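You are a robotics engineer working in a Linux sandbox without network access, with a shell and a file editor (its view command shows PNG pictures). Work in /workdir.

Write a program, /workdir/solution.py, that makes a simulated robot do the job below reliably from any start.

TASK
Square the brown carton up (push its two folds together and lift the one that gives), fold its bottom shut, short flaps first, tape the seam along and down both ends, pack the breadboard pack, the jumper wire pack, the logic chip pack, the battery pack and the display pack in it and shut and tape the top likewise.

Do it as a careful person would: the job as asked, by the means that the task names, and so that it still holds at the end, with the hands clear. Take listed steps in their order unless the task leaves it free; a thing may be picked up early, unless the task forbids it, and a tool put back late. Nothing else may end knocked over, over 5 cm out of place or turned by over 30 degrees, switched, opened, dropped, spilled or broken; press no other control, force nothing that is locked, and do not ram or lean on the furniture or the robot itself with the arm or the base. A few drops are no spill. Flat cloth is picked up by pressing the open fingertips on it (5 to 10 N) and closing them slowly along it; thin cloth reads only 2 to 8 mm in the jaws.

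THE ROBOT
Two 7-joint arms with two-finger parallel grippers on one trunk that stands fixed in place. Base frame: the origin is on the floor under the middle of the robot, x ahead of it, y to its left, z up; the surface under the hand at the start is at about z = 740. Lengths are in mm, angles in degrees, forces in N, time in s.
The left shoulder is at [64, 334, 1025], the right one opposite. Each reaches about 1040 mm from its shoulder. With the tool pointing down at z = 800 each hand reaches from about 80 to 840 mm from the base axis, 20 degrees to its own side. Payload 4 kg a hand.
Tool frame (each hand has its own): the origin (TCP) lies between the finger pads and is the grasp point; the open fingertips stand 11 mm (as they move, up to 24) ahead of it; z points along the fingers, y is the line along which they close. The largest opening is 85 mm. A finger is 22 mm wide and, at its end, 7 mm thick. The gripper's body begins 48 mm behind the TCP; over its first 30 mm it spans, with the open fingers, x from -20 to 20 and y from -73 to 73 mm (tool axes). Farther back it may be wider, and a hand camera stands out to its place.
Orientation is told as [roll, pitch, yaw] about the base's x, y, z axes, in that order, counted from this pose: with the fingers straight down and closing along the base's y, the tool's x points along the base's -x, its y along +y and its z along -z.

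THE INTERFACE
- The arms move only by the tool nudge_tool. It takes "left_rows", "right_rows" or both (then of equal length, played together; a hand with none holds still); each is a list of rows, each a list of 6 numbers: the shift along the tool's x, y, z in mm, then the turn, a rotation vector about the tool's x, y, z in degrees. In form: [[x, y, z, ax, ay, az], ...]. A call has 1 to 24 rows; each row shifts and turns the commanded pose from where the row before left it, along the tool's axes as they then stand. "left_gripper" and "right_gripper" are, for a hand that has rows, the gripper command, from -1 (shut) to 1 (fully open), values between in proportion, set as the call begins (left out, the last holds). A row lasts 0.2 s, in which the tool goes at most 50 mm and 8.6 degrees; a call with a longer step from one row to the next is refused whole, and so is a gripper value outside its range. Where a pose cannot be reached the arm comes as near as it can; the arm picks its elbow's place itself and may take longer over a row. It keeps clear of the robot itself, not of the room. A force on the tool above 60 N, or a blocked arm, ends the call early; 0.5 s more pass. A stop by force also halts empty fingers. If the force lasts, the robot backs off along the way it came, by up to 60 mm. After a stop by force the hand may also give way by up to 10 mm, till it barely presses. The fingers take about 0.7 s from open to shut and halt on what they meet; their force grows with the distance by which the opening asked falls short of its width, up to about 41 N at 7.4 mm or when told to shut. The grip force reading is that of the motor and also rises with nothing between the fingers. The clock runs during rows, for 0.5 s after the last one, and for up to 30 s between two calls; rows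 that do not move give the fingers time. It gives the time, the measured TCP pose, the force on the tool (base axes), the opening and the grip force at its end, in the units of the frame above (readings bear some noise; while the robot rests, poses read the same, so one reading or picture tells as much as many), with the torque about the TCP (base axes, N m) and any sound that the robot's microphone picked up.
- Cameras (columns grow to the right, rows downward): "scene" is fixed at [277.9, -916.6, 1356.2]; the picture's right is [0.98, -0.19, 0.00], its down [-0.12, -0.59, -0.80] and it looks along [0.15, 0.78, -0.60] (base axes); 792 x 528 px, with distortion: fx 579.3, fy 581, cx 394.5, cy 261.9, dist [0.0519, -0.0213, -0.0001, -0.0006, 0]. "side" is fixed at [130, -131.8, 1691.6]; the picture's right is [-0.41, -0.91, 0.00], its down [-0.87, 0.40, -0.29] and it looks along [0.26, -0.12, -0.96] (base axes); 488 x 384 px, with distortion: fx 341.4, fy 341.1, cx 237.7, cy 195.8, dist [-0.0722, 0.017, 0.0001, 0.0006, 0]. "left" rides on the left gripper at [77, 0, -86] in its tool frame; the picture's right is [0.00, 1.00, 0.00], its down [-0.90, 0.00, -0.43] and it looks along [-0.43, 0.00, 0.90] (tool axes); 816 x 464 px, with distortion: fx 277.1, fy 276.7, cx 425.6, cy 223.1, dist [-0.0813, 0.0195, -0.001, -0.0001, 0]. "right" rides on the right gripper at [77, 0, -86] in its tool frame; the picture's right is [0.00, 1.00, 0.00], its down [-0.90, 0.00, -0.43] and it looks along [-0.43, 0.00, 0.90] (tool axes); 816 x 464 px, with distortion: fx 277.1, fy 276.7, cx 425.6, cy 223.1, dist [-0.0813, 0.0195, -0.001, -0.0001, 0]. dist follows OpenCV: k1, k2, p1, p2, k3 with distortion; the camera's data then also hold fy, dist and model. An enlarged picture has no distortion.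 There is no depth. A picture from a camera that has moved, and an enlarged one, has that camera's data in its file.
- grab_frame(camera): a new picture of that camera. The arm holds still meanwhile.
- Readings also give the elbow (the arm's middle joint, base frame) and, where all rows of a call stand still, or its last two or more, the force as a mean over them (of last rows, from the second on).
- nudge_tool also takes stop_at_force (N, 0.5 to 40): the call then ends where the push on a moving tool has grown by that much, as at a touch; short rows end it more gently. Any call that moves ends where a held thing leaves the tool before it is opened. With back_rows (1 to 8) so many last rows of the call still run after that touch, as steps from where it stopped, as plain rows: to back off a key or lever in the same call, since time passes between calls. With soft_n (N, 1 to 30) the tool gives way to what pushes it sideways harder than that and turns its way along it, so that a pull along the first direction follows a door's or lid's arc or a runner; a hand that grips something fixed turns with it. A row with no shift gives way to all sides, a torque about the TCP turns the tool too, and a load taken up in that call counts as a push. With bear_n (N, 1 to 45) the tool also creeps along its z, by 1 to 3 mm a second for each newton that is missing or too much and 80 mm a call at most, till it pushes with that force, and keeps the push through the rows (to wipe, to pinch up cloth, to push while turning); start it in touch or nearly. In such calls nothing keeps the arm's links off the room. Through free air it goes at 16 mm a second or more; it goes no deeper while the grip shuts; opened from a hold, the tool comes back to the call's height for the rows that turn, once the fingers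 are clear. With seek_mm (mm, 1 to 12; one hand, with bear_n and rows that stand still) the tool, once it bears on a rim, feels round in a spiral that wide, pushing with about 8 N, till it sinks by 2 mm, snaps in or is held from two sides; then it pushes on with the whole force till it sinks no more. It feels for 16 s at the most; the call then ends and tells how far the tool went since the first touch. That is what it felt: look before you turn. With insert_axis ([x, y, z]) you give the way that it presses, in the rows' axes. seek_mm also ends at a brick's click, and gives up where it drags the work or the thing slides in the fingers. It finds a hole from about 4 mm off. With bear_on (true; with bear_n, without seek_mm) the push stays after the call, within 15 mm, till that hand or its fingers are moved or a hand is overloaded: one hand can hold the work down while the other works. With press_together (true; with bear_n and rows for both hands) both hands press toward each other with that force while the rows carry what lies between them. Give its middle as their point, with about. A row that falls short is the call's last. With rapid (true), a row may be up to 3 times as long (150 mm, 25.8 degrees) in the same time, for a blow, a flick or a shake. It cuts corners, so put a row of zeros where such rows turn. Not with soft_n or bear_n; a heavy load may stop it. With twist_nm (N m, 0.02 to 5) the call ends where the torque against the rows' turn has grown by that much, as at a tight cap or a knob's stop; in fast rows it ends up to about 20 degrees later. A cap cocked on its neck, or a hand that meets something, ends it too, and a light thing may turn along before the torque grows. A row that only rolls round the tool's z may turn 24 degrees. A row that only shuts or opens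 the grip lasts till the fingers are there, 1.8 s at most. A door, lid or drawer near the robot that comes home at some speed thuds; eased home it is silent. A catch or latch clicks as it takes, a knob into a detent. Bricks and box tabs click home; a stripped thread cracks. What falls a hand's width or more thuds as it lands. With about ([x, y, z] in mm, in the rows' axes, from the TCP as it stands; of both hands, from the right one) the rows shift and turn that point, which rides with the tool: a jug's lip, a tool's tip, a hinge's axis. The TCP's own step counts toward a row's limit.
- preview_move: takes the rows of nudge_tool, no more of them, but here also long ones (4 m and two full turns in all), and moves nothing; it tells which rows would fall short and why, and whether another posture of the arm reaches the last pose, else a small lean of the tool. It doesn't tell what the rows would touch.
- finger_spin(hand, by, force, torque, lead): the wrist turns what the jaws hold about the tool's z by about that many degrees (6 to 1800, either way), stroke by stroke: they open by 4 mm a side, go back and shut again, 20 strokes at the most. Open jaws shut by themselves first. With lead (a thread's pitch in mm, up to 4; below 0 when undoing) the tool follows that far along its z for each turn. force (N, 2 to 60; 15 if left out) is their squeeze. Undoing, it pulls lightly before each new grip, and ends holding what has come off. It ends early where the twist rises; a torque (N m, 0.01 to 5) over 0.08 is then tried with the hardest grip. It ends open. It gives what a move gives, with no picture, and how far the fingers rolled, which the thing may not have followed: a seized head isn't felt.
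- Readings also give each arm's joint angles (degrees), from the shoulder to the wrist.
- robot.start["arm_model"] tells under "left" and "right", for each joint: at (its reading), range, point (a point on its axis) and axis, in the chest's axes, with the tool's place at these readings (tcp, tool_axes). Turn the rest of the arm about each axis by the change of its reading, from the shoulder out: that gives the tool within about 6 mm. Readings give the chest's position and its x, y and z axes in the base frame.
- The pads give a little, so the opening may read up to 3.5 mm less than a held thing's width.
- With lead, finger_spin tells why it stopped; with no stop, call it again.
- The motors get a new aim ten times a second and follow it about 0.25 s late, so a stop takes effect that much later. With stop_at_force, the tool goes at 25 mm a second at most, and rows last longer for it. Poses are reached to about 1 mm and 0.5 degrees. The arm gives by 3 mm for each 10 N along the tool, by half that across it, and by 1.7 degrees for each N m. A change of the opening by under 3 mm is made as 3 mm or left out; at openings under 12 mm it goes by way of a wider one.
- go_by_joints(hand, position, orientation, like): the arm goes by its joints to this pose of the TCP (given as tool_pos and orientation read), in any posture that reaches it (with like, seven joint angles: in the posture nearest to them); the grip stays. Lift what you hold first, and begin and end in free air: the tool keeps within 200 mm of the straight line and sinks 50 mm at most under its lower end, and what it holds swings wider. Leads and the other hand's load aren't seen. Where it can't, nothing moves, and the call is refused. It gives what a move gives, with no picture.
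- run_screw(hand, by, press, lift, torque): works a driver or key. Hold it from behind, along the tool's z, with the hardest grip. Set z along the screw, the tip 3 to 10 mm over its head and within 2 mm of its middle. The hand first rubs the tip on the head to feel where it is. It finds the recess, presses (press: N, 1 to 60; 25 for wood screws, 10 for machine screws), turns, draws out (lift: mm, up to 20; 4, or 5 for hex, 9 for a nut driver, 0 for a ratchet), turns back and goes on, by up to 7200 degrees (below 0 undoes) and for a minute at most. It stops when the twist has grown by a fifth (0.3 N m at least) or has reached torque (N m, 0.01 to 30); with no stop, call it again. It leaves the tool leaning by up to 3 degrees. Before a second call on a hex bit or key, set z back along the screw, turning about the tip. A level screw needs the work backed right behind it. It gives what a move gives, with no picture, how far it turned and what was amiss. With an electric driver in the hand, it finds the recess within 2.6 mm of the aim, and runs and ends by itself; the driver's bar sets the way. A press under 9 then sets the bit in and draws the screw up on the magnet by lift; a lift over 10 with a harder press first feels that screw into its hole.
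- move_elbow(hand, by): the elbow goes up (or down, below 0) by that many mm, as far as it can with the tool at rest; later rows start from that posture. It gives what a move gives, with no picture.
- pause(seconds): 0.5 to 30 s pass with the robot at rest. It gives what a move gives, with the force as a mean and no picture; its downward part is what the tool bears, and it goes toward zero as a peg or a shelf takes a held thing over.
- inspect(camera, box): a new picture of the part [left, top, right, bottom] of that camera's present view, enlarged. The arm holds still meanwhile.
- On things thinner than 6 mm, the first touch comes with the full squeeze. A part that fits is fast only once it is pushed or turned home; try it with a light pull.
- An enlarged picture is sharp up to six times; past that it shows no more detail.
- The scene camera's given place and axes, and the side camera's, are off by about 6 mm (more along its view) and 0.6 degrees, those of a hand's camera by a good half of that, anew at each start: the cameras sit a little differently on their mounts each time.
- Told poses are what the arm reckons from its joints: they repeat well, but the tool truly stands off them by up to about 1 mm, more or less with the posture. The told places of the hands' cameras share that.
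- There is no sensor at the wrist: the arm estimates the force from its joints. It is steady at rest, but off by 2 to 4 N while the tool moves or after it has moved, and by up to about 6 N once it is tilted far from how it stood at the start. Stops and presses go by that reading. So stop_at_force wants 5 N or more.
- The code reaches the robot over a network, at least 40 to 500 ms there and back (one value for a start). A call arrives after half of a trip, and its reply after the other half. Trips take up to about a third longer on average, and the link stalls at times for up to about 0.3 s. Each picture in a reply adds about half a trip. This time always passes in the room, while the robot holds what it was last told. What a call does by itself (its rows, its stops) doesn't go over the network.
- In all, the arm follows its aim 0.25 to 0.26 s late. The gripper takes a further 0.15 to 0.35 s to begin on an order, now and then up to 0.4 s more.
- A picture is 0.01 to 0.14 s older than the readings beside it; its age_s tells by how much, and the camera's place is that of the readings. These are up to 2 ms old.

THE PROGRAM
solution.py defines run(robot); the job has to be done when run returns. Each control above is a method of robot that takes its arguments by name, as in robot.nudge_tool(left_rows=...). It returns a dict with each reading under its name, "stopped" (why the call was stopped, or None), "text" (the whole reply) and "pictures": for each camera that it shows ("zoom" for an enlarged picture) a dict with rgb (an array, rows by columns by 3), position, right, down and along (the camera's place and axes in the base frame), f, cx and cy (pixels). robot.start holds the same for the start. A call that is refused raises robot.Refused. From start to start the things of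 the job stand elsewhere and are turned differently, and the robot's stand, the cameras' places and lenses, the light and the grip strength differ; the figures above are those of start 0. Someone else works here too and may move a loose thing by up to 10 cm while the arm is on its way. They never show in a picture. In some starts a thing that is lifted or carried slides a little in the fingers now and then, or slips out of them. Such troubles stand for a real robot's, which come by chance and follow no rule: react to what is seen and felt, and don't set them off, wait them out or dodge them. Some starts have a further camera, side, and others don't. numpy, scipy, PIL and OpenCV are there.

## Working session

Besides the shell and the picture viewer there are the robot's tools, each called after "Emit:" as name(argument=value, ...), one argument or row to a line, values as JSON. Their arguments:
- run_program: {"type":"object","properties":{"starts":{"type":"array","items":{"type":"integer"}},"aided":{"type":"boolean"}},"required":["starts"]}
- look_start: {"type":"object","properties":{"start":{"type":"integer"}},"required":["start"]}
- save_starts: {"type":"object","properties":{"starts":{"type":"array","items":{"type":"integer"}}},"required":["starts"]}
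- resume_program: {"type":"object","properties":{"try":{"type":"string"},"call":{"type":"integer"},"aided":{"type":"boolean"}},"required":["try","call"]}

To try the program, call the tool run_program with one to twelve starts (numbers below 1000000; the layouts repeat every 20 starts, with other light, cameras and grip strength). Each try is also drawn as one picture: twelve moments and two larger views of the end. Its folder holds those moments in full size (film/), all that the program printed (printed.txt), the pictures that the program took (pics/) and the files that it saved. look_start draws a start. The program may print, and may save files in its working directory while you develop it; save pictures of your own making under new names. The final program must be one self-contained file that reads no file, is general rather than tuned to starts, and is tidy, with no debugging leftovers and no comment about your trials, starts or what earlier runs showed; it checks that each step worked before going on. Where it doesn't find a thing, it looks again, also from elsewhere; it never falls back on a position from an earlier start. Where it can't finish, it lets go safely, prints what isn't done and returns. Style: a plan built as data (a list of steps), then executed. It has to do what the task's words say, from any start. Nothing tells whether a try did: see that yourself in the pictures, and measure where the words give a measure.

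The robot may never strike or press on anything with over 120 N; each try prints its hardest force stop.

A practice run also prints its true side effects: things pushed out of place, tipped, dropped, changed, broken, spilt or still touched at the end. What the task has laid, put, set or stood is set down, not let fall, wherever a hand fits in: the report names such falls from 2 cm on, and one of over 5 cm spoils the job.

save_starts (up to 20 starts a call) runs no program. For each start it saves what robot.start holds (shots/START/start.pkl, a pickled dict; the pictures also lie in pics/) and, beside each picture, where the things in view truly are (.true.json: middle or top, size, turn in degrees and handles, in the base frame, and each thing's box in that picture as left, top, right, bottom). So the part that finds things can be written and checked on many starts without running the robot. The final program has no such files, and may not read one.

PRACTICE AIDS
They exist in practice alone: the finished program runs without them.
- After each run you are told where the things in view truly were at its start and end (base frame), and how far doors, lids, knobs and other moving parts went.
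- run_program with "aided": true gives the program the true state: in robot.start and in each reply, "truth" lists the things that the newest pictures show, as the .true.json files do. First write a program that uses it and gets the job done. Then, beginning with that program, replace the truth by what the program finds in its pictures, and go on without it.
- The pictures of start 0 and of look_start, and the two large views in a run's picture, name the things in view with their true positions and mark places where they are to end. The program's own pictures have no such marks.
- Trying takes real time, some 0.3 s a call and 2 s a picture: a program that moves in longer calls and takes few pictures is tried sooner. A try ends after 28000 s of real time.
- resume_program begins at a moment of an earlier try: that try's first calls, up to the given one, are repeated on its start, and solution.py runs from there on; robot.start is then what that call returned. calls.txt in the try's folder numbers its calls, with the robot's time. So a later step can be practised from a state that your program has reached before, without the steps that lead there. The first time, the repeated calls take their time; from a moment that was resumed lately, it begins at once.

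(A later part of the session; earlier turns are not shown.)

```bash
cd /workdir && cat src/d_job.py
```

```text
# ---------------------------------------------------------------- the job

ACROSS = -20.0          # the carton's yaw with a short flap by each hand
WATCH = -70.0           # the way that the hands' cameras face while they look at it
REACH = 722.0           # from a shoulder to its wrist


def taping_yaw(place):
    """The carton's yaw at which the right arm reaches its far end and the gun's handle passes the shoulder."""
    return -56 - 0.15 * (place[0] - 420) + 0.12 * (place[1] + 240)


class Job:
    def __init__(self, robot):
        self.arms = Arms(robot)
        self.eyes = Eyes(self.arms)
        self.carton = None
        self.place = None       # where the carton is worked on
        self.gun = None
        self.gun_home = None
        self.grip = GUN_GRIP    # the right hand's pose in the gun's frame
        self.flat = None
        self.packs = {}         # where each lies
        self.packed = []
        self.packer = 'left'

    # ------------------------------------------------------------ looking

    @staticmethod
    def camera_over(place, height, lean=15.):
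        """The pose that has a hand's camera this high over a place of the table, looking nearly straight down."""
        axes = attitude(0, lean, 180)
        return T(np.r_[place[:2], TABLE + height] - axes @ CAMERA_AT, axes)

    def watch_pose(self, top):
        """From here the left camera looks straight down on the carton."""
        ahead = T(top[:3, 3], Rz(WATCH))
        return ahead @ tips_at([-100, 0, 190], attitude(0, 25, 180), OPEN)

    def aside_pose(self, top):
        """Here the right hand waits out of the left camera's view."""
        return T(top[:3, 3], Rz(WATCH)) @ tips_at([215, 0, 170], attitude(0, 10, 0), OPEN)

    def look_at_carton(self):
        carton, arms = self.carton, self.arms
        top = T(np.r_[carton.frame[:2, 3], at(carton.frame, carton.points())[:, 2].max() - 60])
        if not arms.holding['right'] and not arms.is_near('right', self.aside_pose(top)):
            arms.go(right=self.aside_pose(top))
        if not arms.is_near('left', self.watch_pose(top)) or arms.opening('left') < OPEN - 5:
            arms.go(left=self.watch_pose(top), lw=OPEN)
        self.eyes.find_carton(carton)
        return carton.top()

    # ------------------------------------------------------------ squaring

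    def square_carton(self):
        """Push the folds together, lift the right one, and bend the walls well past square so that they stay."""
        arms, flat = self.arms, self.flat

        slide = np.clip(flat[1, 3] + 260, 75, 140)

        def shift(angle):
            return -slide * (1 - cos(min(angle, 90)))

        def stop(angle, push, lean=0.):
            corner = [0, 106 - push + shift(angle) + 3 * sin(angle), 1.5 + 2 * FINGER * sin(lean)]
            return flat @ T(corner, Rx(-lean)) @ tips_at([0, FINGER, 0], attitude(90), 44)

        def lift(angle, push, lean=0., low=6., press=0.):
            fold = [0, -105 + shift(angle) - (151 - press) * cos(angle) + push - 1.5 * sin(angle),
                    8 + (150 - press) * sin(angle - 2 * cos(min(angle, 90))) - 3 * sin(angle)]
            return flat @ T(fold, Rx(-lean)) @ tips_at([0, -FINGER, -low], attitude(-90), 44)

        def both(stages, **options):
            arms.move(left=[stop(*stage[:3]) for stage in stages],
                      right=[lift(*stage[:2], *stage[3:]) for stage in stages], **options)

        left, right = stop(2, -5), lift(2, -7)
        arms.move(left=raised(left, 120), right=raised(right, 120), lw=44, rw=44)
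        arms.move(left=raised(left, 15), right=raised(right, 15), step=35)
        arms.move(left=left, right=right, step=8)
        dev.note('down')  #dev
        both([(2, 0, 0), (2, 18, 0)], step=5)
        dev.note('squeezed')  #dev
        both([(4, 20, 0), (7, 16, 0), (12, 10, 0), (20, 5, 0), (30, 3, 0)], step=5)
        dev.note('a30')  #dev
        both([(45, 2, 8, 5, 9), (60, 2, 15, 18, 12)], step=12, turn=6)
        dev.note('a60')  #dev
        both([(75, 1, 22, 33, 15), (90, 1, 28, 45, 17, 6)], step=12, turn=6)
        dev.note('a90')  #dev
        dev.zoom(raised(flat, 80), 600)  #dev
        arms.keep_pressing('right')
        out = arms.aimed['left'] @ T([15, 0, -15])
        arms.move(left=[out, T(flat[:3, :3] @ [0, 60, 50]) @ out, T(flat[:3, :3] @ [0, 190, 130]) @ out], step=25)
        dev.note('out')  #dev
        arms.move(right=[lift(105, 1, 45, 19, 7), lift(120, 1, 45, 20, 8), lift(130, 1, 45, 20, 8)], step=8)
        dev.note('a120')  #dev
        arms.move(right=raised(lift(138, 1, 45, 20, 8), -14), step=4, stop_at_force=8)
        dev.note('a135')  #dev
        dev.zoom(raised(flat, 80), 600)  #dev
        arms.pause(7)
        dev.note('held')  #dev
        arms.move(right=[lift(angle, 0, 45, 20, 6) for angle in (125, 115, 105, 95)] + [lift(90, -15, 45, 20)]
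                  + [raised(lift(90, -30, 20, 10), 60)], step=15)
        dev.note('released')  #dev
        self.carton = Carton(flat @ T([0, shift(90), WIDTH + CARD], Ry(-90)))

    # ------------------------------------------------------------ turning the carton

    def tumble(self, walls, yaw, first):
        """Clamp two opposite walls between the hands, turn the carton a quarter over and set it on the work place.

        walls: 0 for the long ones, 1 for the ends; first: how far each hand leans away at the outset.
        """
        arms, carton = self.arms, self.carton
        self.look_at_carton()
        axis = carton.frame[:3, walls] * np.sign(carton.frame[1, walls])
        start, start_yaw = carton.frame[:3, 3], heading(axis) - 90
        turned = Rz(-start_yaw) @ carton.frame[:3, :3]

        def carrier(share, clear=0.):
            axes = Rz(start_yaw + share * (yaw - start_yaw)) @ Ry(90 * share)
            place = start[:2] + share * (self.place - start[:2])
            return T(np.r_[place, carton.rest_height(axes @ turned) + clear], axes)

        def clamp(hand, gap):
            out = np.array([0, SIDE[hand], 0])
            axes = Ry(first[hand]) @ attitude(-90 * SIDE[hand], 58, 90 * SIDE[hand])
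            return touching(out * ((WIDTH, LENGTH)[walls] + CARD + gap), out, axes, 56)

        def both(stages, **options):
            arms.move(**{h: [frame @ clamp(h, gap) for frame, gap in stages] for h in HANDS}, **options)

        above = at(carton.frame, carton.points())[:, 2].max() - start[2] + 20
        both([(carrier(0, above), 35), (carrier(0), 25)], lw=56, rw=56)
        dev.note('beside')  #dev
        both([(carrier(0), 4), (carrier(0), -9)], step=12)
        dev.note('clamped')  #dev
        both([(carrier(0, 25), -9)], step=15)
        dev.note('lifted')  #dev
        both([(carrier(share, 25), -9) for share in np.linspace(0, 1, 10)[1:]], step=25, turn=6)
        dev.note('turned')  #dev
        dev.zoom(carrier(1, 25), 700)  #dev
        both([(carrier(1, 5), -9), (carrier(1), -9)], step=8)
        dev.note('set')  #dev
        both([(carrier(1), 3), (carrier(1), 25)], step=12)
        carton.frame = carrier(1) @ T(rotation=turned)
        above = at(carton.frame, carton.points())[:, 2].max() - carton.frame[2, 3] + 20
        both([(carrier(1, above), 35)])

    def stand_bottom_up(self):
        yaw = heading(self.carton.frame[:3, 1]) - 90
        self.tumble(1, ACROSS, {'left': np.clip(2 * yaw - 25, -45, 5), 'right': -20})

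    def turn_over(self, yaw):
        self.tumble(0, yaw, {'left': -10, 'right': -65})
        carton = self.carton
        if carton.frame[2, 2] < -0.9:
            carton.frame = carton.frame @ T(rotation=Rx(180))
            carton.flaps, carton.under, carton.skew = np.zeros(4), np.full(4, 90.), -carton.skew
            dev.end = 'top'  #dev

    def turn_carton(self, wanted=None):
        """Slide the carton by one long flap to the work place, and turn it to the yaw wanted, or for taping."""
        arms, carton, wanted = self.arms, self.carton, wanted or taping_yaw(self.place)
        for attempt in range(4):
            top = self.look_at_carton()
            yaw = heading(top[:3, 0])
            if norm(top[:2, 3] - self.place) < 15 and abs(wrap(yaw - wanted)) < 5:
                return
            if attempt == 3:
                raise Trouble('the carton does not stay at the work place')
            pinch = T([WIDTH - 55 * sin(carton.flaps[1]), WIDTH * sin(carton.skew), 55 - CARD], attitude(90))
            goal = T(np.r_[self.place, top[2, 3]], Rz(wanted))
            arms.move(left=T([0, 60, 0]) @ arms.aimed['left'], right=raised(top @ pinch, 70), rw=50)
            arms.move(right=top @ pinch, step=25)
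            arms.move(rw=0, wait=4)
            dev.note('pinched')  #dev
            way = [T(top[:3, 3] + t * (goal[:3, 3] - top[:3, 3]), Rz(yaw + t * wrap(wanted - yaw))) @ raised(pinch, 2)
                   for t in np.linspace(0, 1, 6)]
            arms.move(right=way + [goal @ pinch], step=15, turn=5)
            arms.move(rw=40, wait=3)
            arms.move(right=raised(goal @ pinch, 80))
            carton.frame = goal @ T([0, 0, -LID])

    # ------------------------------------------------------------ flaps

    def fold_short_flaps(self, bend):
        """Both hands push the short flaps in past level at once, and hold them till they have set."""
        arms, carton = self.arms, self.carton
        top = self.look_at_carton()

        def pose(hand, fold, gap=0.):
            side = SIDE[hand]
            out, up = np.array([0, side, 0.]), np.array([0, 0, 1.])
            normal = out * cos(fold) + up * sin(fold)
            point = (np.array([0, side * LENGTH, SHORT_HINGE - LID]) + 55 * (up * cos(fold) - out * sin(fold))
                     + normal * (CARD + gap))
            return top @ touching(point, normal, attitude(90 * side, 12, 90 * side), 0)

        def both(folds, gap=0., lift=0., **options):
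            arms.move(**{h: [raised(pose(h, f, gap), lift) for f in folds] for h in HANDS}, **options)

        both([0], 18, 70, lw=0, rw=0)
        both([0], 18)
        dev.note('beside')  #dev
        both(np.linspace(0, bend, 10), step=12)
        dev.note('bent')  #dev
        dev.zoom(top)  #dev
        arms.pause(12)
        both(np.linspace(bend, 60, 5), step=20)
        both([55], 10, 80)
        carton.flaps[2:] = 0.6 * bend

    def fold_long_flaps(self):
        """The right hand keeps the short flaps level while the left folds its flap; then the right folds its own."""
        arms, carton = self.arms, self.carton
        top = self.look_at_carton()

        def bridge(height):
            return top @ tips_at([50, 0, SHORT_HINGE - LID + CARD + height], attitude(0), OPEN)

        def on_edge(fold, gap=0.):
            lean = np.interp(fold, [0, 50], [24, 40])
            edge = np.array([-WIDTH + FLAP * sin(fold) - CARD * cos(fold), 20, FLAP * cos(fold) + CARD * (sin(fold) - 1)])
            slope = min(lean, 90 - fold)
            heel = edge - 14 * np.array([cos(slope), 0, sin(slope)]) + [0, 0, gap]
            axes = attitude(0, lean, 180)
            return top @ tips_at(heel + FINGER * axes[:, 0], axes, 60)

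        def outside(fold, gap=0.):
            normal = np.array([cos(fold), 0, sin(fold)])
            point = np.array([WIDTH - 55 * sin(fold), 10, 55 * cos(fold) - CARD]) + normal * (CARD + gap)
            return top @ touching(point, normal, attitude(0, 28, 0), 60)

        start = carton.flaps[0]
        arms.move(left=on_edge(start, 50), right=bridge(130), lw=60, rw=OPEN)
        arms.move(left=on_edge(start, 8), right=bridge(35), step=30)
        arms.move(right=bridge(-2), step=12)
        dev.note('bridge')  #dev
        arms.move(left=[on_edge(start, -5), on_edge(10, -6), on_edge(20, -6)], step=6)
        dev.note('n20')  #dev
        arms.move(left=[on_edge(35, -5), on_edge(50, -4)], step=8)
        dev.note('n50')  #dev
        dev.zoom(top)  #dev
        arms.keep_pressing('left')
        arms.move(right=[bridge(60), bridge(110)], step=30)
        arms.move(left=[on_edge(65, -4), on_edge(80, -4), on_edge(90, -11)], right=raised(outside(0, 20), 50), rw=60, step=12)
        arms.keep_pressing('left')
        dev.note('n90')  #dev
        arms.move(right=[outside(0, 20), outside(0, 5)], step=25)
        arms.move(right=[outside(f) for f in (0, 10, 20, 35)], step=8)
        dev.note('f35')  #dev
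        arms.move(right=[outside(50, -1), outside(68, -3)], step=8)
        dev.note('f68')  #dev
        dev.zoom(top)  #dev
        arms.keep_pressing('right')
        arms.move(left=[on_edge(90), on_edge(75), on_edge(60), on_edge(45), on_edge(40, 30)], step=15)
        arms.move(right=[outside(80, -4), outside(90, -6)], step=8)
        dev.note('f90')  #dev
        arms.pause(5)
        arms.move(right=[outside(75), outside(60), outside(45), raised(outside(40), 40)], step=15)
        carton.flaps[:] = 48, 48, 88, 88

    # ------------------------------------------------------------ packing

    def packing_pose(self, hand, stack):
        """The tool's attitude, and the stack's place on the seam, in the carton's frame."""
        side = SIDE[hand]
        if stack == 0:
            return attitude(-90 * side), 35 * side
        return attitude(90 * side, 15, 90 * side), -53 * side

    def pack(self, name):
        """Take a pack across its width and set it on its stack in the carton."""
        arms, carton, hand = self.arms, self.carton, self.packer
        (_, width, height), _, stack = PACKS[name]
        axes, along = self.packing_pose(hand, stack)
        grip = tips_at([0, 0, 7 - height / 2], Rz(-lean_and_facing(T(rotation=axes))[1]) @ axes, width)

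        def lying():
            pack = self.packs[name]
            return min((pack @ T(rotation=Rz(turn)) @ grip for turn in (0, 180)),
                       key=lambda pose: abs(wrap(heading(pose[:3, 0]) - arms.outward(hand, pose))))

        clear = carton.frame[2, 3] + LONG_HINGE + FLAP + 30
        arms.move_one(hand, raised(lying(), clear - lying()[2, 3]), width + 18)
        self.packs[name] = self.eyes.find_pack(hand, name, self.packs[name])
        arms.move_one(hand, raised(lying(), 55))
        self.packs[name] = self.eyes.find_pack(hand, name, self.packs[name])
        arms.move_one(hand, [raised(lying(), 35), lying()], step=15)
        arms.move_one(hand, opening=0, wait=4)
        dev.note('grip ' + name)  #dev
        if abs(arms.opening(hand) - width + 1) > 5:
            raise Trouble('the fingers did not close on the %s' % name)
        arms.holding[hand] = width
        arms.move_one(hand, [raised(lying(), 25), raised(lying(), clear - lying()[2, 3])], step=35)
        floor = -SHORT_HINGE + CARD + sum(PACKS[other][0][2] for other in self.packed if PACKS[other][2] == stack)
        goal = carton.frame @ tips_at([0, along, floor + 7], axes, width)
        arms.move_one(hand, raised(goal, clear - goal[2, 3]))
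        self.eyes.find_pack(hand, name, arms.pose(hand) @ inv(grip))  #dev
        arms.move_one(hand, raised(goal, 8), step=25)
        dev.note('in')  #dev
        arms.move_one(hand, raised(goal, -6), step=3, stop_at_force=6)
        dev.note('set', f1(arms.pose(hand)[:3, 3] - goal[:3, 3]))  #dev
        arms.holding[hand] = 0
        arms.move_one(hand, opening=width + 8, wait=3)
        arms.move_one(hand, [raised(goal, 30), raised(goal, clear - goal[2, 3])], step=35)
        dev.note('out')  #dev
        self.packs[name] = self.eyes.find_pack(hand, name, goal @ inv(grip))
        self.packed.append(name)

    # ------------------------------------------------------------ the tape gun

    def take_gun(self):
        arms = self.arms
        arms.move(right=raised(self.gun @ GUN_GRIP, 200) @ T([0, 0, 40]), rw=50)
        self.gun = self.eyes.find_gun(self.gun)
        arms.go(right=raised(self.gun @ GUN_GRIP, 60))
        self.gun = self.eyes.find_gun(self.gun)
        self.grip, grip = GUN_GRIP, self.gun @ GUN_GRIP
        arms.move(right=grip, step=20)
        arms.move(rw=0, wait=5)
        if not 17 < arms.opening('right') < 27:
            raise Trouble('the fingers did not close on the handle')
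        arms.holding['right'] = 22
        arms.move(right=[raised(grip, 30), raised(grip, 200)], step=30)
        arms.go(right=T([40, 0, 0]) @ arms.aimed['right'])
        self.grip = self.eyes.find_grip(self.grip)
        dev.note('gun')  #dev

    def put_gun_down(self, where):
        arms = self.arms
        arms.move(right=raised(where @ self.grip, 200))
        arms.move(right=raised(where @ self.grip, 50), step=35)
        self.grip = self.eyes.find_grip(self.grip)
        grip = where @ self.grip
        arms.move(right=raised(grip, 10), step=20)
        arms.move(right=raised(grip, -5), step=4, stop_at_force=7)
        dev.note('down', f1(arms.pose('right')[:3, 3] - grip[:3, 3]))  #dev
        arms.holding['right'] = 0
        arms.move(rw=50, wait=4)
        arms.move(right=[raised(arms.aimed['right'], 60), raised(where @ GUN_GRIP, 200) @ T([0, 0, 40])], step=35)
        self.gun = self.eyes.find_gun(where)

    def put_gun_back(self):
        self.put_gun_down(self.gun_home)

    def tape_seam(self):
        """Roll the tape up the far end, along the seam and down the near end, while the left hand holds."""
        arms, carton = self.arms, self.carton
        top = self.look_at_carton()

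        def straddle(height):
            axes = attitude(55, 25, 235)
            return top @ tips_at(np.array([0, -55, height]) + FINGER * axes[:, 0], axes, OPEN)

        def anchor(height, x=-58):
            axes = attitude(0, 45, 180)
            return top @ tips_at(np.array([x, 0, height]) + FINGER * axes[:, 0], axes, OPEN)

        def roll(*stages, **options):
            arms.move(right=[top @ gun_upright(*stage) @ self.grip for stage in stages], **options)

        def beside(u):
            return top @ T([150, 0, 60], Ry(-35)) @ gun_upright(u, 0, -25) @ self.grip

        end = LENGTH + CARD + ROLLER
        arms.move(left=straddle(70))
        arms.move(left=[straddle(45), straddle(-12)], step=12)
        arms.keep_pressing('left')
        dev.note('straddle')  #dev
        arms.move(right=beside(110))
        roll((end + 10, 30, -5), (end + 12, 5, -3))
        self.grip = self.eyes.find_grip(self.grip)
        roll((end + 8, -TAB, 1), step=25)
        roll((end - 8, -TAB, 1), step=5, wait=1)
        dev.note('wall')  #dev
        roll((end - 8, -6, 1), step=8)
        dev.note('up')  #dev
        roll((end - 8, 3, 1), (end - 12, 8, 0), (end - 22, 7, 0), step=4)
        dev.note('corner')  #dev
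        roll((35, 6, -5), step=10)
        dev.note('half')  #dev
        arms.keep_pressing('right')
        arms.move(left=straddle(40), step=20)
        arms.move(left=[T(top[:3, :3] @ [-80, -10, 0]) @ straddle(50), anchor(40, -75), anchor(10)], step=35)
        dev.note('hop')  #dev
        arms.move(left=anchor(-13), step=8)
        arms.keep_pressing('left')
        self.grip = self.eyes.find_grip(self.grip)
        dev.note('anchor')  #dev
        roll((-10, 6, -15), (-60, 5, -38), (-104, 5, -52), step=10, turn=4)
        dev.note('end')  #dev
        roll((4 - end, 8, -52), (-end - 2, 0, -52), (-end, -6, -52), (6 - end, -8, -52), step=3)
        dev.note('over')  #dev
        roll((6 - end, -TAB, -52), step=8)
        dev.note('down')  #dev
        dev.zoom(top, 400)  #dev
        roll((4 - end, -TAB, -40), (-1 - end, -TAB, -25), step=6, turn=3)
        dev.note('cut')  #dev
        dev.zoom(top, 400)  #dev
        roll((-end - 30, -TAB, -20), step=15)
        dev.note('off')  #dev
        roll((-end - 35, 30, -30), step=25)
        arms.move(left=[anchor(10), anchor(90, -110)], step=30)
        arms.move(right=beside(-end))
        dev.note('away')  #dev
        carton.flaps[:] = 90


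def plan():
    """The steps of the job: what each does, the method that does it and that method's arguments."""
    def shut(end, bend):
        return [('turn the carton for the short %s flaps' % end, Job.turn_carton, ACROSS),
                ('fold the short %s flaps' % end, Job.fold_short_flaps, bend),
                ('turn the carton for the long %s flaps' % end, Job.turn_carton),
                ('fold the long %s flaps' % end, Job.fold_long_flaps),
                ('take the tape gun', Job.take_gun),
                ('tape the %s' % end, Job.tape_seam),
                ('put the tape gun back', Job.put_gun_back)]

    return [('square the carton up', Job.square_carton),
            ('stand it bottom up', Job.stand_bottom_up),
            *shut('bottom', 125),
            ('turn the carton on its end', Job.turn_over, 5),
            ('turn the carton on its bottom', Job.turn_over, 20),
            ('turn the carton for packing', Job.turn_carton, ACROSS),
            *[('pack the %s' % name, Job.pack, name) for name in PACKS],
            *shut('top', 103)]
```

```bash
cd /workdir && cat src/c_view.py src/c_eyes.py src/c_truth.py src/z_dev.py; cat build res; cat dev/m3.py dev/m4.py dev/dry2.py dev/last.sh
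```

```text
# ---------------------------------------------------------------- pictures

class View:
    """A picture with its camera. `mount` corrects the camera's told pose, in the camera's own axes."""

    def __init__(self, picture, mount=np.eye(4)):
        self.rgb = picture['rgb']
        axes = np.stack([picture['right'], picture['down'], picture['along']], 1)
        self.told = T(picture['position'], Rotation.from_matrix(axes).as_matrix())
        self.pose = self.told @ mount
        self.lens = np.array([[picture['f'], 0, picture['cx']], [0, picture.get('fy', picture['f']), picture['cy']],
                              [0, 0, 1.]])
        self.dist = np.array(picture.get('dist', np.zeros(5)), float)
        self.size = np.array(self.rgb.shape[1::-1])
        self.smooth = cv2.GaussianBlur(self.rgb.astype(np.float32), (0, 0), 0.8)

    def pixels(self, points):
        local = at(inv(self.pose), np.reshape(points, (-1, 3)))
        x, y = local[:, :2].T / np.maximum(local[:, 2], 1)
        k1, k2, p1, p2, k3 = self.dist
        r = np.minimum(x * x + y * y, 5)
        gain = 1 + r * (k1 + r * (k2 + r * k3))
        bent = np.stack([x * gain + 2 * p1 * x * y + p2 * (r + 2 * x * x),
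                         y * gain + 2 * p2 * x * y + p1 * (r + 2 * y * y)], 1)
        return bent * np.diag(self.lens)[:2] + self.lens[:2, 2]

    def rays(self, pixels):
        flat = cv2.undistortPointsIter(np.reshape(pixels, (-1, 1, 2)).astype(float), self.lens, self.dist,
                                       None, None, (3, 20, 1e-6)).reshape(-1, 2)
        return np.c_[flat, np.ones(len(flat))] @ self.pose[:3, :3].T

    def on_level(self, pixels, height):
        """Where the pixels' rays meet a level plane."""
        rays = self.rays(pixels)
        return self.pose[:3, 3] + rays * (height - self.pose[2, 3]) / np.minimum(rays[:, 2:], -1e-3)

    def inside(self, pixels, margin=3):
        return ((pixels >= margin) & (pixels < self.size - margin)).all(-1)

    def sample(self, image, pixels):
        pixels = np.asarray(pixels, np.float32)
        return cv2.remap(image, pixels[..., 0], pixels[..., 1], cv2.INTER_LINEAR, borderMode=cv2.BORDER_REPLICATE)

    def edges(self, image, points, beyond, reach):
        """Where the image falls most steeply on the way from each point toward its partner in `beyond`.

        Returns the pixels found, the directions of search and the steepness there.
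        """
        start = self.pixels(points)
        way = self.pixels(beyond) - start
        way /= np.maximum(norm(way, axis=1, keepdims=True), 1e-9)
        steps = np.arange(-reach - 1, reach + 1.01, 0.5)
        profile = self.sample(image, start[:, None] + way[:, None] * steps[:, None])
        fall = profile[:, :-2] - profile[:, 2:]
        best, rows = fall[:, 1:-1].argmax(1) + 1, np.arange(len(start))
        before, peak, after = (fall[rows, best + k] for k in (-1, 0, 1))
        between = np.clip((after - before) / np.maximum(2 * (2 * peak - before - after), 1e-9), -1, 1)
        found = start + way * (steps[best + 1] + 0.5 * between)[:, None]
        return found, way, np.where(self.inside(found) & self.inside(start), peak, 0)


def fit_outline(view, image, outline, start, reaches, least, spread):
    """Fit the numbers of a model so that its outline lies on the image's falling edges.

    outline(numbers) gives points on the edges and points just beyond them; spread tells how far each
    number may be expected from its start. Returns the numbers and the share of the outline that fits.
    """
    numbers = start = np.array(start, float)
    for reach in reaches:
        found, way, steepness = view.edges(image, *outline(numbers), reach)
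        seen = steepness > least

        def misses(trial):
            off = ((view.pixels(outline(trial)[0]) - found) * way).sum(1)
            return np.r_[off[seen], (trial - start) / spread]

        result = least_squares(misses, numbers, loss='cauchy', f_scale=max(0.4, reach / 8), max_nfev=25)
        numbers = result.x
    return numbers, (abs(result.fun[:seen.sum()]) < 1.2).sum() / len(seen)


def line(a, b, out, count):
    """Points along an edge, and points just beyond it."""
    points = np.linspace(a, b, count)
    return points, points + 0.3 * np.asarray(out, float)


def joined(lines):
    return tuple(np.concatenate(part) for part in zip(*lines))


def find_mount(picture, tool):
    """How a hand's camera sits off its told place, from the light strips on the sides of the open fingers."""
    view = View(picture)
    light = view.smooth.sum(2)

    def outline(shift):
        lines = []
        for side in (-1, 1):
            inner, outer = side * 44.25, side * 49.5
            lines += [line([FINGER, inner, -24], [FINGER, inner, 4], [0, -side, 0], 20),
                      line([FINGER, outer, -25], [FINGER, outer, -14], [0, side, 0], 10),
                      line([FINGER, inner + 1.2 * side, -26.5], [FINGER, outer - 1.2 * side, -26.5], [0, 0, -1], 14)]
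        return [at(tool, points + shift) for points in joined(lines)]

    grid = np.mgrid[-12:12.1:1.5, -12:12.1:1.5, -15:15.1:1.5].reshape(3, -1).T
    points, beyond = outline(np.zeros(3))
    points = points + (grid @ tool[:3, :3].T)[:, None]
    inner, outer = (view.sample(light, view.pixels(points + sign * 5 * (beyond - outline(np.zeros(3))[0]))
                                .reshape(len(grid), -1, 2)) for sign in (-1, 1))
    best = np.clip(np.log((inner + 20) / (outer + 20)), -1, 0.5).mean(1).argmax()
    shift, share = fit_outline(view, light, outline, grid[best], (6, 5, 4, 3, 2), 0.02 * np.median(inner[best]), 10)
    return T(view.told[:3, :3].T @ tool[:3, :3] @ -shift), share


def red_patches(view):
    """The outlines of the red patches in a picture, the largest first."""
    red, green, blue = np.moveaxis(view.smooth, 2, 0)
    mask = (green < 0.55 * red) & (blue < 0.5 * red) & (red > 30) & (green - blue < 0.17 * red)
    mask = cv2.morphologyEx(mask.astype(np.uint8), cv2.MORPH_OPEN, np.ones((3, 3), np.uint8))
    patches = cv2.findContours(mask, cv2.RETR_EXTERNAL, cv2.CHAIN_APPROX_NONE)[0]
    return sorted((p[:, 0].astype(float) for p in patches if cv2.contourArea(p) > 60), key=len, reverse=True)


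def dark_ring(view, patch):
    """The middle of the dark line round a patch."""
    rim = patch[view.inside(patch, 7)][::2]
    out = rim - patch.mean(0)
    out /= norm(out, axis=1, keepdims=True)
    steps = np.arange(-4, 5.01, 0.25)
    darkest = view.sample(view.smooth[..., 0], rim[:, None] + out[:, None] * steps[:, None]).argmin(1)
    return (rim + out * steps[darkest, None])[(darkest > 2) & (darkest < len(steps) - 3)]


def off_hub(view, ring, gun):
    """How far the ring's pixels lie from the hub's rim, with the gun at this pose."""
    into = inv(gun @ T(HUB_AT))
    rays, eye = view.rays(ring) @ into[:3, :3].T, at(into, view.pose[:3, 3])
    return norm(eye[:2] - rays[:, :2] * eye[2] / rays[:, 2:], axis=1) - HUB


def gun_on_table(view):
    """The pose of the gun as it lies, from its red hub and handle."""
    level = TABLE + GUN_HEIGHT
    patches = red_patches(view)[:8]
    for patch in patches:
        middle = view.on_level(patch, level + HUB_AT[2])[:, :2]
        if not 1.6 * HUB < np.ptp(middle, axis=0).max() < 2.4 * HUB:
            continue
        ring = dark_ring(view, patch)
        if len(ring) < 15:
            continue
        fit = least_squares(lambda xy: off_hub(view, ring, T(np.r_[xy - HUB_AT[:2], level])), middle.mean(0),
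                            loss='soft_l1', f_scale=0.5)
        if np.percentile(abs(fit.fun), 70) > 1.8:
            continue
        for other in patches:
            rim = view.on_level(other, level + 10)[:, :2]
            centre, size, turn = cv2.minAreaRect(rim.astype(np.float32))
            back = np.array(centre) - fit.x
            if other is not patch and 95 < max(size) < 160 and min(size) < 50 and 105 < norm(back) < 155:
                along = turn + (90 if size[1] > size[0] else 0)
                axes = Rz(heading(-back) + wrap(along - heading(-back), 180))
                return T(np.r_[fit.x - (axes @ HUB_AT)[:2], level], axes)
    return None


def gun_in_hand(view, tool, grip):
    """The tool's pose in the gun's frame, from the hub as the holding hand's camera sees it."""
    def slid(numbers):
        return T(HANDLE_AT + numbers[:3], Ry(numbers[3]) @ Rx(numbers[4])) @ T(-HANDLE_AT)

    gun = tool @ inv(grip)
    expected = view.pixels(at(gun, HUB_AT))[0]
    for patch in red_patches(view)[:3]:
        if norm(patch.mean(0) - expected) < 110 and np.ptp(patch[:, 0]) > 110:
            ring = dark_ring(view, patch)
            if len(ring) > 50:
                fit = least_squares(lambda numbers: off_hub(view, ring, gun @ slid(numbers)), np.zeros(5),
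                                    loss='soft_l1', f_scale=0.2)
                if np.percentile(abs(fit.fun), 70) < 0.4:
                    return inv(slid(fit.x * [1, 1, 1, 1, 0])) @ grip
    return None


class Eyes:
    def __init__(self, arms):
        self.arms=arms; self.mount={h:np.eye(4) if dev.dry or 'left' not in arms.now.get('pictures',{}) or arms.now['t']>1 else find_mount(arms.now['pictures'][h],arms.pose(h))[0] for h in HANDS}
    def view(self,hand): return View(self.arms.picture(hand),self.mount[hand])
    def find_carton(self, c):
        self.arms.picture('left'); dev.keep('carton',c)
        if not dev.dry: dev.true_carton(c)
    def find_gun(self, g):
        v=self.view('right'); dev.keep('gun',g)
        if dev.dry: return g
        f=gun_on_table(v); t=dev.true_gun(); dev.log('  gun',None if f is None else (f1((inv(t)@f)[:3,3]),round(heading((inv(t)@f)[:3,0]),1)))
        return t if f is None else f
    def find_grip(self, grip):
        v=self.view('right')
        if dev.dry: return T(HANDLE_AT,attitude(0,38,180))
        f=gun_in_hand(v,self.arms.pose('right'),grip)
        dev.log('  grip',None if f is None else (f1(at(GUN_GRIP@inv(f),ROLLER_AT)-ROLLER_AT),'lean %.1f'%norm(lean_and_facing(f)[0])))
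        return grip if f is None else f
    def find_pack(self, hand, name, guess):
        self.arms.picture(hand); dev.keep(name,guess)
        if dev.dry: return guess
        if name not in dev.fresh: self.arms.picture('scene')
        t=dev.truth[name]; dev.log('  ',name,t['centre'],t['yaw'],t['tilt']); return T(t['centre'],Rz(t['yaw']+90))
import pickle, copy, traceback
np.set_printoptions(precision=1, suppress=True, linewidth=170)
def f1(v): return '('+','.join('%.1f'%x for x in v)+')'
class Dev:
    dry=False
    def __init__(s): s.n=0; s.truth={}; s.fresh=set(); s.static={}; s.kept=[]; s.end='bottom'; s.only=None; s.zooms=True; s.lastq={}
    def log(s,*a):
        with open('log.txt','a') as f: f.write(' '.join(str(x) for x in a)+'\n')
    def eat(s,r):
        s.fresh=set()
        for t in r.get('truth',[]) or []: s.truth[t['name']]=t; s.fresh.add(t['name'])
    def called(s,arms,name,r):
        s.n+=1; s.eat(r)
        if name in('nudge_tool','go_by_joints'):
            for h in HANDS:
                q=np.array(r[h+'_joint angles']); print(s.n,h[0],*q.round().astype(int),file=open('joints.txt','a')); m=min((np.array([175,126,175,145,175,117,175])-abs(q)).min(),q[3]-2)
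                if (m<7 or q[5]<8) and norm(q-s.lastq.get(h,0))>25: s.log('  J#%d'%s.n,h,q.round().astype(int)); s.lastq[h]=q
        for l in r['text'].split('\n'):
            k=l.split(':')[0]
            if l and not any(k.endswith(x) for x in ('tool_pos','orientation','wrist_force','moment','opening','gripper_force','joint angles','elbow','chest position','chest axes','mean force','stops so far',"tool's z of")) and k!='t' and name in('nudge_tool','go_by_joints','pause'):
                s.log('  TXT#%d'%s.n,l[:200].replace("the force on the tool changed by as much as was asked; the commanded pose now lies on the row's line, as far along as the tool got",'touch'))
    def cs(s):
        o=[]
        for n in sorted(s.fresh):
            t=s.truth[n]
            if n=='brown carton': o.append('C(%d,%d,%d)y%d t%d'%(*t['centre'],t['yaw'],t['tilt']))
            elif n.startswith('brown carton') and 'now' in t:
                k=''.join(w[0] for w in n.split()[2:])
                if k in('bw','rw') or (k=='lw' and abs(t['now']-90)<1.5): continue
                if abs(t['now'])>=1.5 and abs(t['now']-90)>=1: o.append(k+'=%d'%round(t['now']))
        return ' '.join(o)
    def note(s,tag,*extra):
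        a=s.job.arms; R=s.job.carton.frame[:3,:3].T if s.job.carton is not None and s.job.carton.frame[2,2]>.9 else np.eye(3)
        o='%s #%d t%.0f'%(tag,s.n,a.now['t'])
        for h in HANDS: o+=' |%s d%s F%s w%.0f'%(h[0],f1(R@a.give(h)),'('+','.join('%.0f'%x for x in R@a.force(h))+')',a.opening(h))
        if a.holding['right']: o+=' M%.2f'%(R@a.now['right_moment'])[0]
        s.log(o,'|',s.cs(),*extra)
    def zoom(s,top,size=480,c='scene'):
        if s.dry or not s.zooms: return
        a=s.job.arms
        if c not in s.static: s.static[c]=a.picture(c)
        pic=s.static[c]; P=top[:3,3]-pic['position']; z=P@pic['along']
        u,v=pic['cx']+pic['f']*(P@pic['right'])/z,pic['cy']+pic['f']*(P@pic['down'])/z; w=size/z*pic['f']/2
        H,W=pic['rgb'].shape[:2]; hh=w*H/W
        u=np.clip(u,min(w,W/2),max(W-w,W/2)); v=np.clip(v,min(hh,H/2),max(H-hh,H/2))
        a.call('inspect',camera=c,box=[int(max(0,u-w)),int(max(0,v-hh)),int(min(W,u+w)),int(min(H,v+hh))])
    def keep(s,kind,x):
        s.kept.append(dict(n=s.n,kind=kind,guess=copy.deepcopy(x.__dict__ if hasattr(x,'__dict__') else x),truth={n:s.truth[n] for n in s.fresh},t=s.job.arms.now['t'],now={k:v for k,v in s.job.arms.now.items() if k not in('pictures','truth','arm_model')}))
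        pickle.dump(s.kept,open('kept.pkl','wb'))
    def true_gun(s):
        if 'red tape gun' not in s.fresh: s.job.arms.picture('scene')
        t=s.truth['red tape gun']; return T(t['centre'],Rz(t['yaw']))
    def true_carton(s,c):
        N={'front':'brown carton',**{k:'brown carton %s wall'%k for k in('back','left','right')}}
        seen={n:s.truth[n] for n in s.fresh}
        def wall(k):
            if N[k] in seen: return np.array(seen[N[k]]['centre'])
        for cam in ('scene','right'):
            if all(wall(k) is not None for k in N): break
            s.job.arms.picture(cam); seen.update({n:s.truth[n] for n in s.fresh})
        W={k:wall(k) for k in N}
        for k,o,p,q in (('front','back','left','right'),('back','front','left','right'),('left','right','front','back'),('right','left','front','back')):
            if W[k] is None and all(W[j] is not None for j in (o,p,q)): W[k]=W[p]+W[q]-W[o]
        if any(v is None for v in W.values()): s.log('  truth incomplete',list(seen)); return
        mid=sum(W.values())/4; y=W['left']-W['right']; x=W['back']-W['front']; ny,nx=('right','left'),('front','back')
        if y@c.frame[:3,1]<0: y=-y; ny=ny[::-1]
        if x@c.frame[:3,0]<0: x=-x; nx=nx[::-1]
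        y/=norm(y); c.skew=float(np.degrees(np.arcsin(x@y/norm(x)))); x=x-y*(x@y); x/=norm(x)
        R=np.stack([x,y,np.cross(x,y)],1); D=R@c.frame[:3,:3].T; d=mid-c.frame[:3,3]; dy=heading(D[:,0]+[D[1,1],-D[0,1],0])
        c.frame=T(np.r_[mid[:2],c.frame[2,3]],Rz(dy)@c.frame[:3,:3])
        for i,k in enumerate(nx+ny):
            t=seen.get('brown carton %s %s flap'%(k,s.end))
            if t: c.flaps[i]=t['now']
        s.log('  carton #%d'%s.n,f1(mid),'yaw %.1f moved'%heading(R[:,0]),f1(d),'%.1f skew %.1f flaps'%(dy,c.skew),f1(c.flaps))
    def save(s,k):
        j=s.job; d={a:b for a,b in j.__dict__.items() if a not in('arms','eyes','carton')}
        st=dict(job=d,carton=j.carton and j.carton.__dict__,holding=j.arms.holding,end=s.end,n=s.n,k=k,eyes={a:b for a,b in j.eyes.__dict__.items() if a!='arms'})
        pickle.dump(st,open('state_%d.pkl'%k,'wb'))
    def load(s,blob):
        import base64,zlib; st=pickle.loads(zlib.decompress(base64.b64decode(blob))); j=s.job; j.__dict__.update(st['job']); j.arms.holding=st['holding']; s.end=st['end']; s.n=st['n']; j.eyes.__dict__.update(st['eyes'])
        if st['carton']: j.carton=Carton(None); j.carton.__dict__.update(st['carton'])
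        return st['k']
    def steps(s,first=0,last=99):
        for k,(what,fn,*args) in list(enumerate(plan()))[first:last+1]:
            s.save(k); s.log('== %d %s (after call %d, t%.0f)'%(k,what,s.n,s.job.arms.now['t'])); fn(s.job,*args)
dev=Dev()
def run(robot):
    dev.dry=type(robot).__name__=='Dry'; dev.eat(robot.start)
    job=dev.job=Job(robot)
    try: main(job)
    except Trouble as e:
        dev.log('TROUBLE',e,[f.name+':%d'%f.lineno for f in traceback.extract_tb(e.__traceback__)][3:]); dev.note('trouble',job.arms.now['left_joint angles'],job.arms.now['right_joint angles']); job.arms.picture('scene')
#!/bin/bash
# build main.py [eyes.py]: development build
cd /workdir; cat src/a_base.py src/b_model.py src/c_view.py src/c_eyes.py ${2:-src/c_truth.py} src/d_job.py src/z_dev.py $1 > solution.py
#!/usr/bin/env python3
"""res try k [last] [eyes]: build a solution that resumes at step k of that try"""
import sys,glob,pickle,base64,zlib,os
d=sorted(glob.glob('/workdir/runs/%s*'%sys.argv[1]))[0]; k=int(sys.argv[2]); raw=open('%s/state_%d.pkl'%(d,k),'rb').read()
last=sys.argv[3] if len(sys.argv)>3 else '99'
extra=open('/workdir/dev/extra.py').read() if os.path.exists('/workdir/dev/extra.py') else ''
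open('/workdir/dev/m_res.py','w').write("def before(job): pass\ndef after(job): pass\n"+extra+"\ndef main(job):\n    k=dev.load(%r); before(job); dev.steps(k,%s); after(job)\n"%(base64.b64encode(zlib.compress(raw)).decode(),last))
os.system('/workdir/build dev/m_res.py '+' '.join(sys.argv[4:]))
print(os.path.basename(d),'call',pickle.loads(raw)['n'])
PK={'breadboard pack':(479,35,753),'jumper wire pack':(499,118,758),'logic chip pack':(365,47,756),'battery pack':(397,128,757),'display pack':(306,138,755)}
PLACE=(390,-235.)
def main(job):
    a=job.arms
    job.flat=T([382,-163,740],Rz(13)); job.place=np.array(PLACE,float); job.gun=job.gun_home=T([405,-512,769],Rz(7))
    job.packs={n:T(p,Rz(173)) for n,p in PK.items()}
    for h in HANDS: a.fly(h,tips_at([400,-60 if h=='left' else -420,960],attitude(0 if h=='left' else -30),OPEN))
    dev.steps()
    job.look_at_carton()
def main(job):
    a=job.arms
    a.fly('right',job.camera_over([430,-540],420)); a.fly('left',job.camera_over([400,60],420))
    for h in HANDS: a.picture(h); dev.keep('survey',h)
    a.move(left=job.camera_over([480,-200],420),right=job.camera_over([540,-600],420))
    for h in HANDS: a.picture(h); dev.keep('survey',h)
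    a.picture('scene'); Tr=dev.truth; t=Tr['brown carton']; job.flat=T([*t['centre'][:2],740],Rz(t['yaw']+90))
    job.packs={n:T(Tr[n]['centre'],Rz(Tr[n]['yaw']+90)) for n in PACKS}
    g=Tr['red tape gun']; job.gun=job.gun_home=T(g['centre'],Rz(g['yaw']))
    mid=at(job.flat,[0,-75,0]); a.move(left=job.camera_over(mid+[-20,0,0],270)); a.picture('left'); dev.keep('flat',job.flat)
    key=tuple(int(v) for v in t['centre'][:2]); dev.log(key,t['yaw'],g['centre'],g['yaw'])
    full={k:v for k,v in FULL.items() if norm(np.array(k)-key)<4}
    if not full:
        a.move(left=job.camera_over(np.mean([p[:3,3] for p in job.packs.values()],0),230)); a.picture('left'); dev.keep('packs',0); return
    job.place=np.array(list(full.values())[0],float); dev.zooms=key[0]<390
    gap=-256-(at(inv(job.flat),at(job.gun,HUB_AT))[1]+54); dev.log('gap',gap)
    if gap<48: job.take_gun(); job.put_gun_down(T([10,gap-50,0])@job.gun)
    job.gun_home=job.gun
    dev.steps()
    job.look_at_carton()
FULL={(382,-163):(390,-245),(475,-192):(440,-245),(473,-131):(430,-235)}
"""dry2.py start [code]: run solution.py on an ideal robot"""
from dry import *
class Dry2(Dry): pass
def patch():
    old=Dry.nudge_tool
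    def nt(s,**a):
        job=s.G['dev'].job; s.held=job.grip if job.arms.holding['right']==22 else None
        for k in a:
            if k.endswith('rows'):
                r=np.array(a[k]); assert len(r)<=24 and np.linalg.norm(r[:,:3],axis=1).max()<=50 and np.linalg.norm(r[:,3:],axis=1).max()<=8.6
        s.lastw=dict(s.w); r=old(s,**a)
        for h in HANDS:
            if s.w[h]<1 and s.P[h][2,3]<800 and s.lastw[h]>30: r[h+'_opening']=s.w[h]=(22 if s.P[h][1,3]<-420 else s.lastw[h]-18)
        return r
    Dry.nudge_tool=nt
patch()
os.makedirs('/tmp/dry',exist_ok=True); os.chdir('/tmp/dry'); open('log.txt','w')
rb=Dry(int(sys.argv[1])); G={'__name__':'sol'}; exec(open('/workdir/solution.py').read(),G); rb.G=G
if len(sys.argv)>2: exec(sys.argv[2])
G['run'](rb); print('t',rb.t,'calls',rb.n)
L=open('log.txt').read(); [print('  ',k[1],'%.0f'%v[0],*v[1:]) for k,v in list(rb.W.items())[:14]]; print(L[L.find('TROUBLE'):] if 'TROUBLE' in L else '')
if os.environ.get('Q'):
    for n,t,q in Dry.H:
        if any(k in t for k in os.environ['Q'].split(',')): print(n,t,*q)
#!/bin/bash
# last.sh [cols width npics]: print log of newest run and montage its pictures
rm -f /workdir/view/a.png; d=${D:-$(ls -d /workdir/runs/* | tail -1)}; echo $d; cut -c1-${CW:-190} $d/log.txt | tail -${N:-60}; tail -5 $d/printed.txt
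cd $d/pics; f=$(ls *.png | grep -v '^000' | grep -E "${G:-.}" | tail -${3:-6}); [ -n "$f" ] && /workdir/dev/mont.py /workdir/view/a.png ${1:-3} ${2:-500} $f
```

```bash
cd /workdir && ls runs | tail -15; ls runs/044_start13 | head -40; cat shots/13/pics/*scene*.true.json | head -120; nproc; free -g
```

```text
039_start17
040_start17
041_start17
042_start17
043_start17
044_start0
044_start11
044_start13
044_start17
044_start19
044_start2
044_start4
044_start5
044_start7
044_start8
calls.txt
film
film.png
joints.txt
kept.pkl
log.txt
pics
printed.txt
solution.py
state_0.pkl
state_1.pkl
state_10.pkl
state_11.pkl
state_12.pkl
state_13.pkl
state_2.pkl
state_3.pkl
state_4.pkl
state_5.pkl
state_6.pkl
state_7.pkl
state_8.pkl
state_9.pkl
{"time_s": 0.0, "things": [{"name": "brown carton", "centre": [475.0, -192.0, 742.0], "size": [210.0, 91.0, 4.0], "yaw": -86.0, "tilt": 0, "foot_top_z": [740.0, 743.0], "box": [268, 252, 391, 333]}, {"name": "breadboard pack", "centre": [526.0, 26.0, 753.0], "size": [56.0, 86.0, 18.0], "yaw": 85.0, "tilt": 0, "foot_top_z": [744.0, 762.0], "box": [332, 365, 418, 443]}, {"name": "brown carton inside", "top": [435.0, -195.0, 818.0], "size": [198.0, 138.0], "yaw": -86.0}, {"name": "jumper wire pack", "centre": [544.0, 110.0, 758.0], "size": [44.0, 76.0, 28.0], "yaw": 85.0, "tilt": 0, "foot_top_z": [744.0, 772.0], "box": [364, 432, 443, 506]}, {"name": "logic chip pack", "centre": [412.0, 35.0, 756.0], "size": [42.0, 62.0, 24.0], "yaw": 85.0, "tilt": 0, "foot_top_z": [744.0, 768.0], "box": [425, 328, 487, 385]}, {"name": "battery pack", "centre": [441.0, 117.0, 757.0], "size": [50.0, 66.0, 26.0], "yaw": 85.0, "tilt": 0, "foot_top_z": [744.0, 770.0], "box": [443, 388, 515, 457]}, {"name": "display pack", "centre": [351.0, 125.0, 755.0], "size": [40.0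, 52.0, 22.0], "yaw": 85.0, "tilt": 0, "foot_top_z": [744.0, 766.0], "box": [513, 359, 570, 413]}, {"name": "black goods tray", "centre": [450.0, 74.0, 746.0], "size": [180.0, 290.0, 12.0], "yaw": 85.0, "tilt": 0, "foot_top_z": [740.0, 752.0], "box": [310, 307, 590, 530]}, {"name": "brown carton back wall", "centre": [486.0, -342.0, 751.0], "moves": "turns", "axis": [-1.0, -0.07, 0.0], "pivot": [494.0, -447.0, 749.0], "now": 178.0, "shut_open": [90.0, 0.0], "box": [187, 128, 324, 253]}, {"name": "brown carton left wall", "centre": [472.0, -162.0, 748.0], "moves": "turns", "axis": [-1.0, -0.07, 0.0], "pivot": [478.0, -237.0, 749.0], "now": 2.0, "shut_open": [90.0, 0.0], "box": [271, 218, 389, 330]}, {"name": "brown carton back top flap", "centre": [570.0, -336.0, 751.0], "handles": [[599.0, -333.0, 751.0]], "moves": "turns", "axis": [-0.07, 1.0, 0.0], "pivot": [532.0, -338.0, 751.0], "now": 0.0, "shut_open": [90.0, 0.0], "box": [143, 160, 267, 282]}, {"name": "brown carton back bottom flap", "centre": [402.0, -348.0, 751.0], "handles": [[375.0, -384.0, 751.0]], "moves": "turns", "axis": [0.07, -1.0, 0.0], "pivot": [440.0, -345.0, 751.0], "now": 0.0, "shut_open": [90.0, 0.0], "box": [242, 113, 365, 216]}, {"name": "brown carton front top flap", "centre": [558.0, -186.0, 742.0], "handles": [[588.0, -184.0, 742.0]], "moves": "turns", "axis": [0.07, -1.0, 0.0], "pivot": [520.0, -189.0, 742.0], "now": 0.0, "shut_open": [90.0, 0.0], "box": [200, 252, 334, 366]}, {"name": "brown carton front bottom flap", "centre": [391.0, -199.0, 742.0], "handles": [[359.0, -167.0, 742.0]], "moves": "turns", "axis": [-0.07, 1.0, 0.0], "pivot": [429.0, -196.0, 742.0], "now": 0.0, "shut_open": [90.0, 0.0], "box": [323, 190, 404, 290]}, {"name": "brown carton left top flap", "centre": [552.0, -156.0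, 748.0], "handles": [[582.0, -154.0, 748.0]], "moves": "turns", "axis": [-0.07, 1.0, -0.03], "pivot": [514.0, -159.0, 748.0], "now": 0.0, "shut_open": [90.0, 0.0], "box": [224, 252, 336, 364]}, {"name": "brown carton left bottom flap", "centre": [393.0, -168.0, 748.0], "handles": [[365.0, -195.0, 749.0]], "moves": "turns", "axis": [0.07, -1.0, 0.03], "pivot": [431.0, -166.0, 748.0], "now": 0.0, "shut_open": [90.0, 0.0], "box": [323, 192, 408, 291]}]}2
               total        used        free      shared  buff/cache   available
Mem:               3           0           3           0           0           3
Swap:              0           0           0
```

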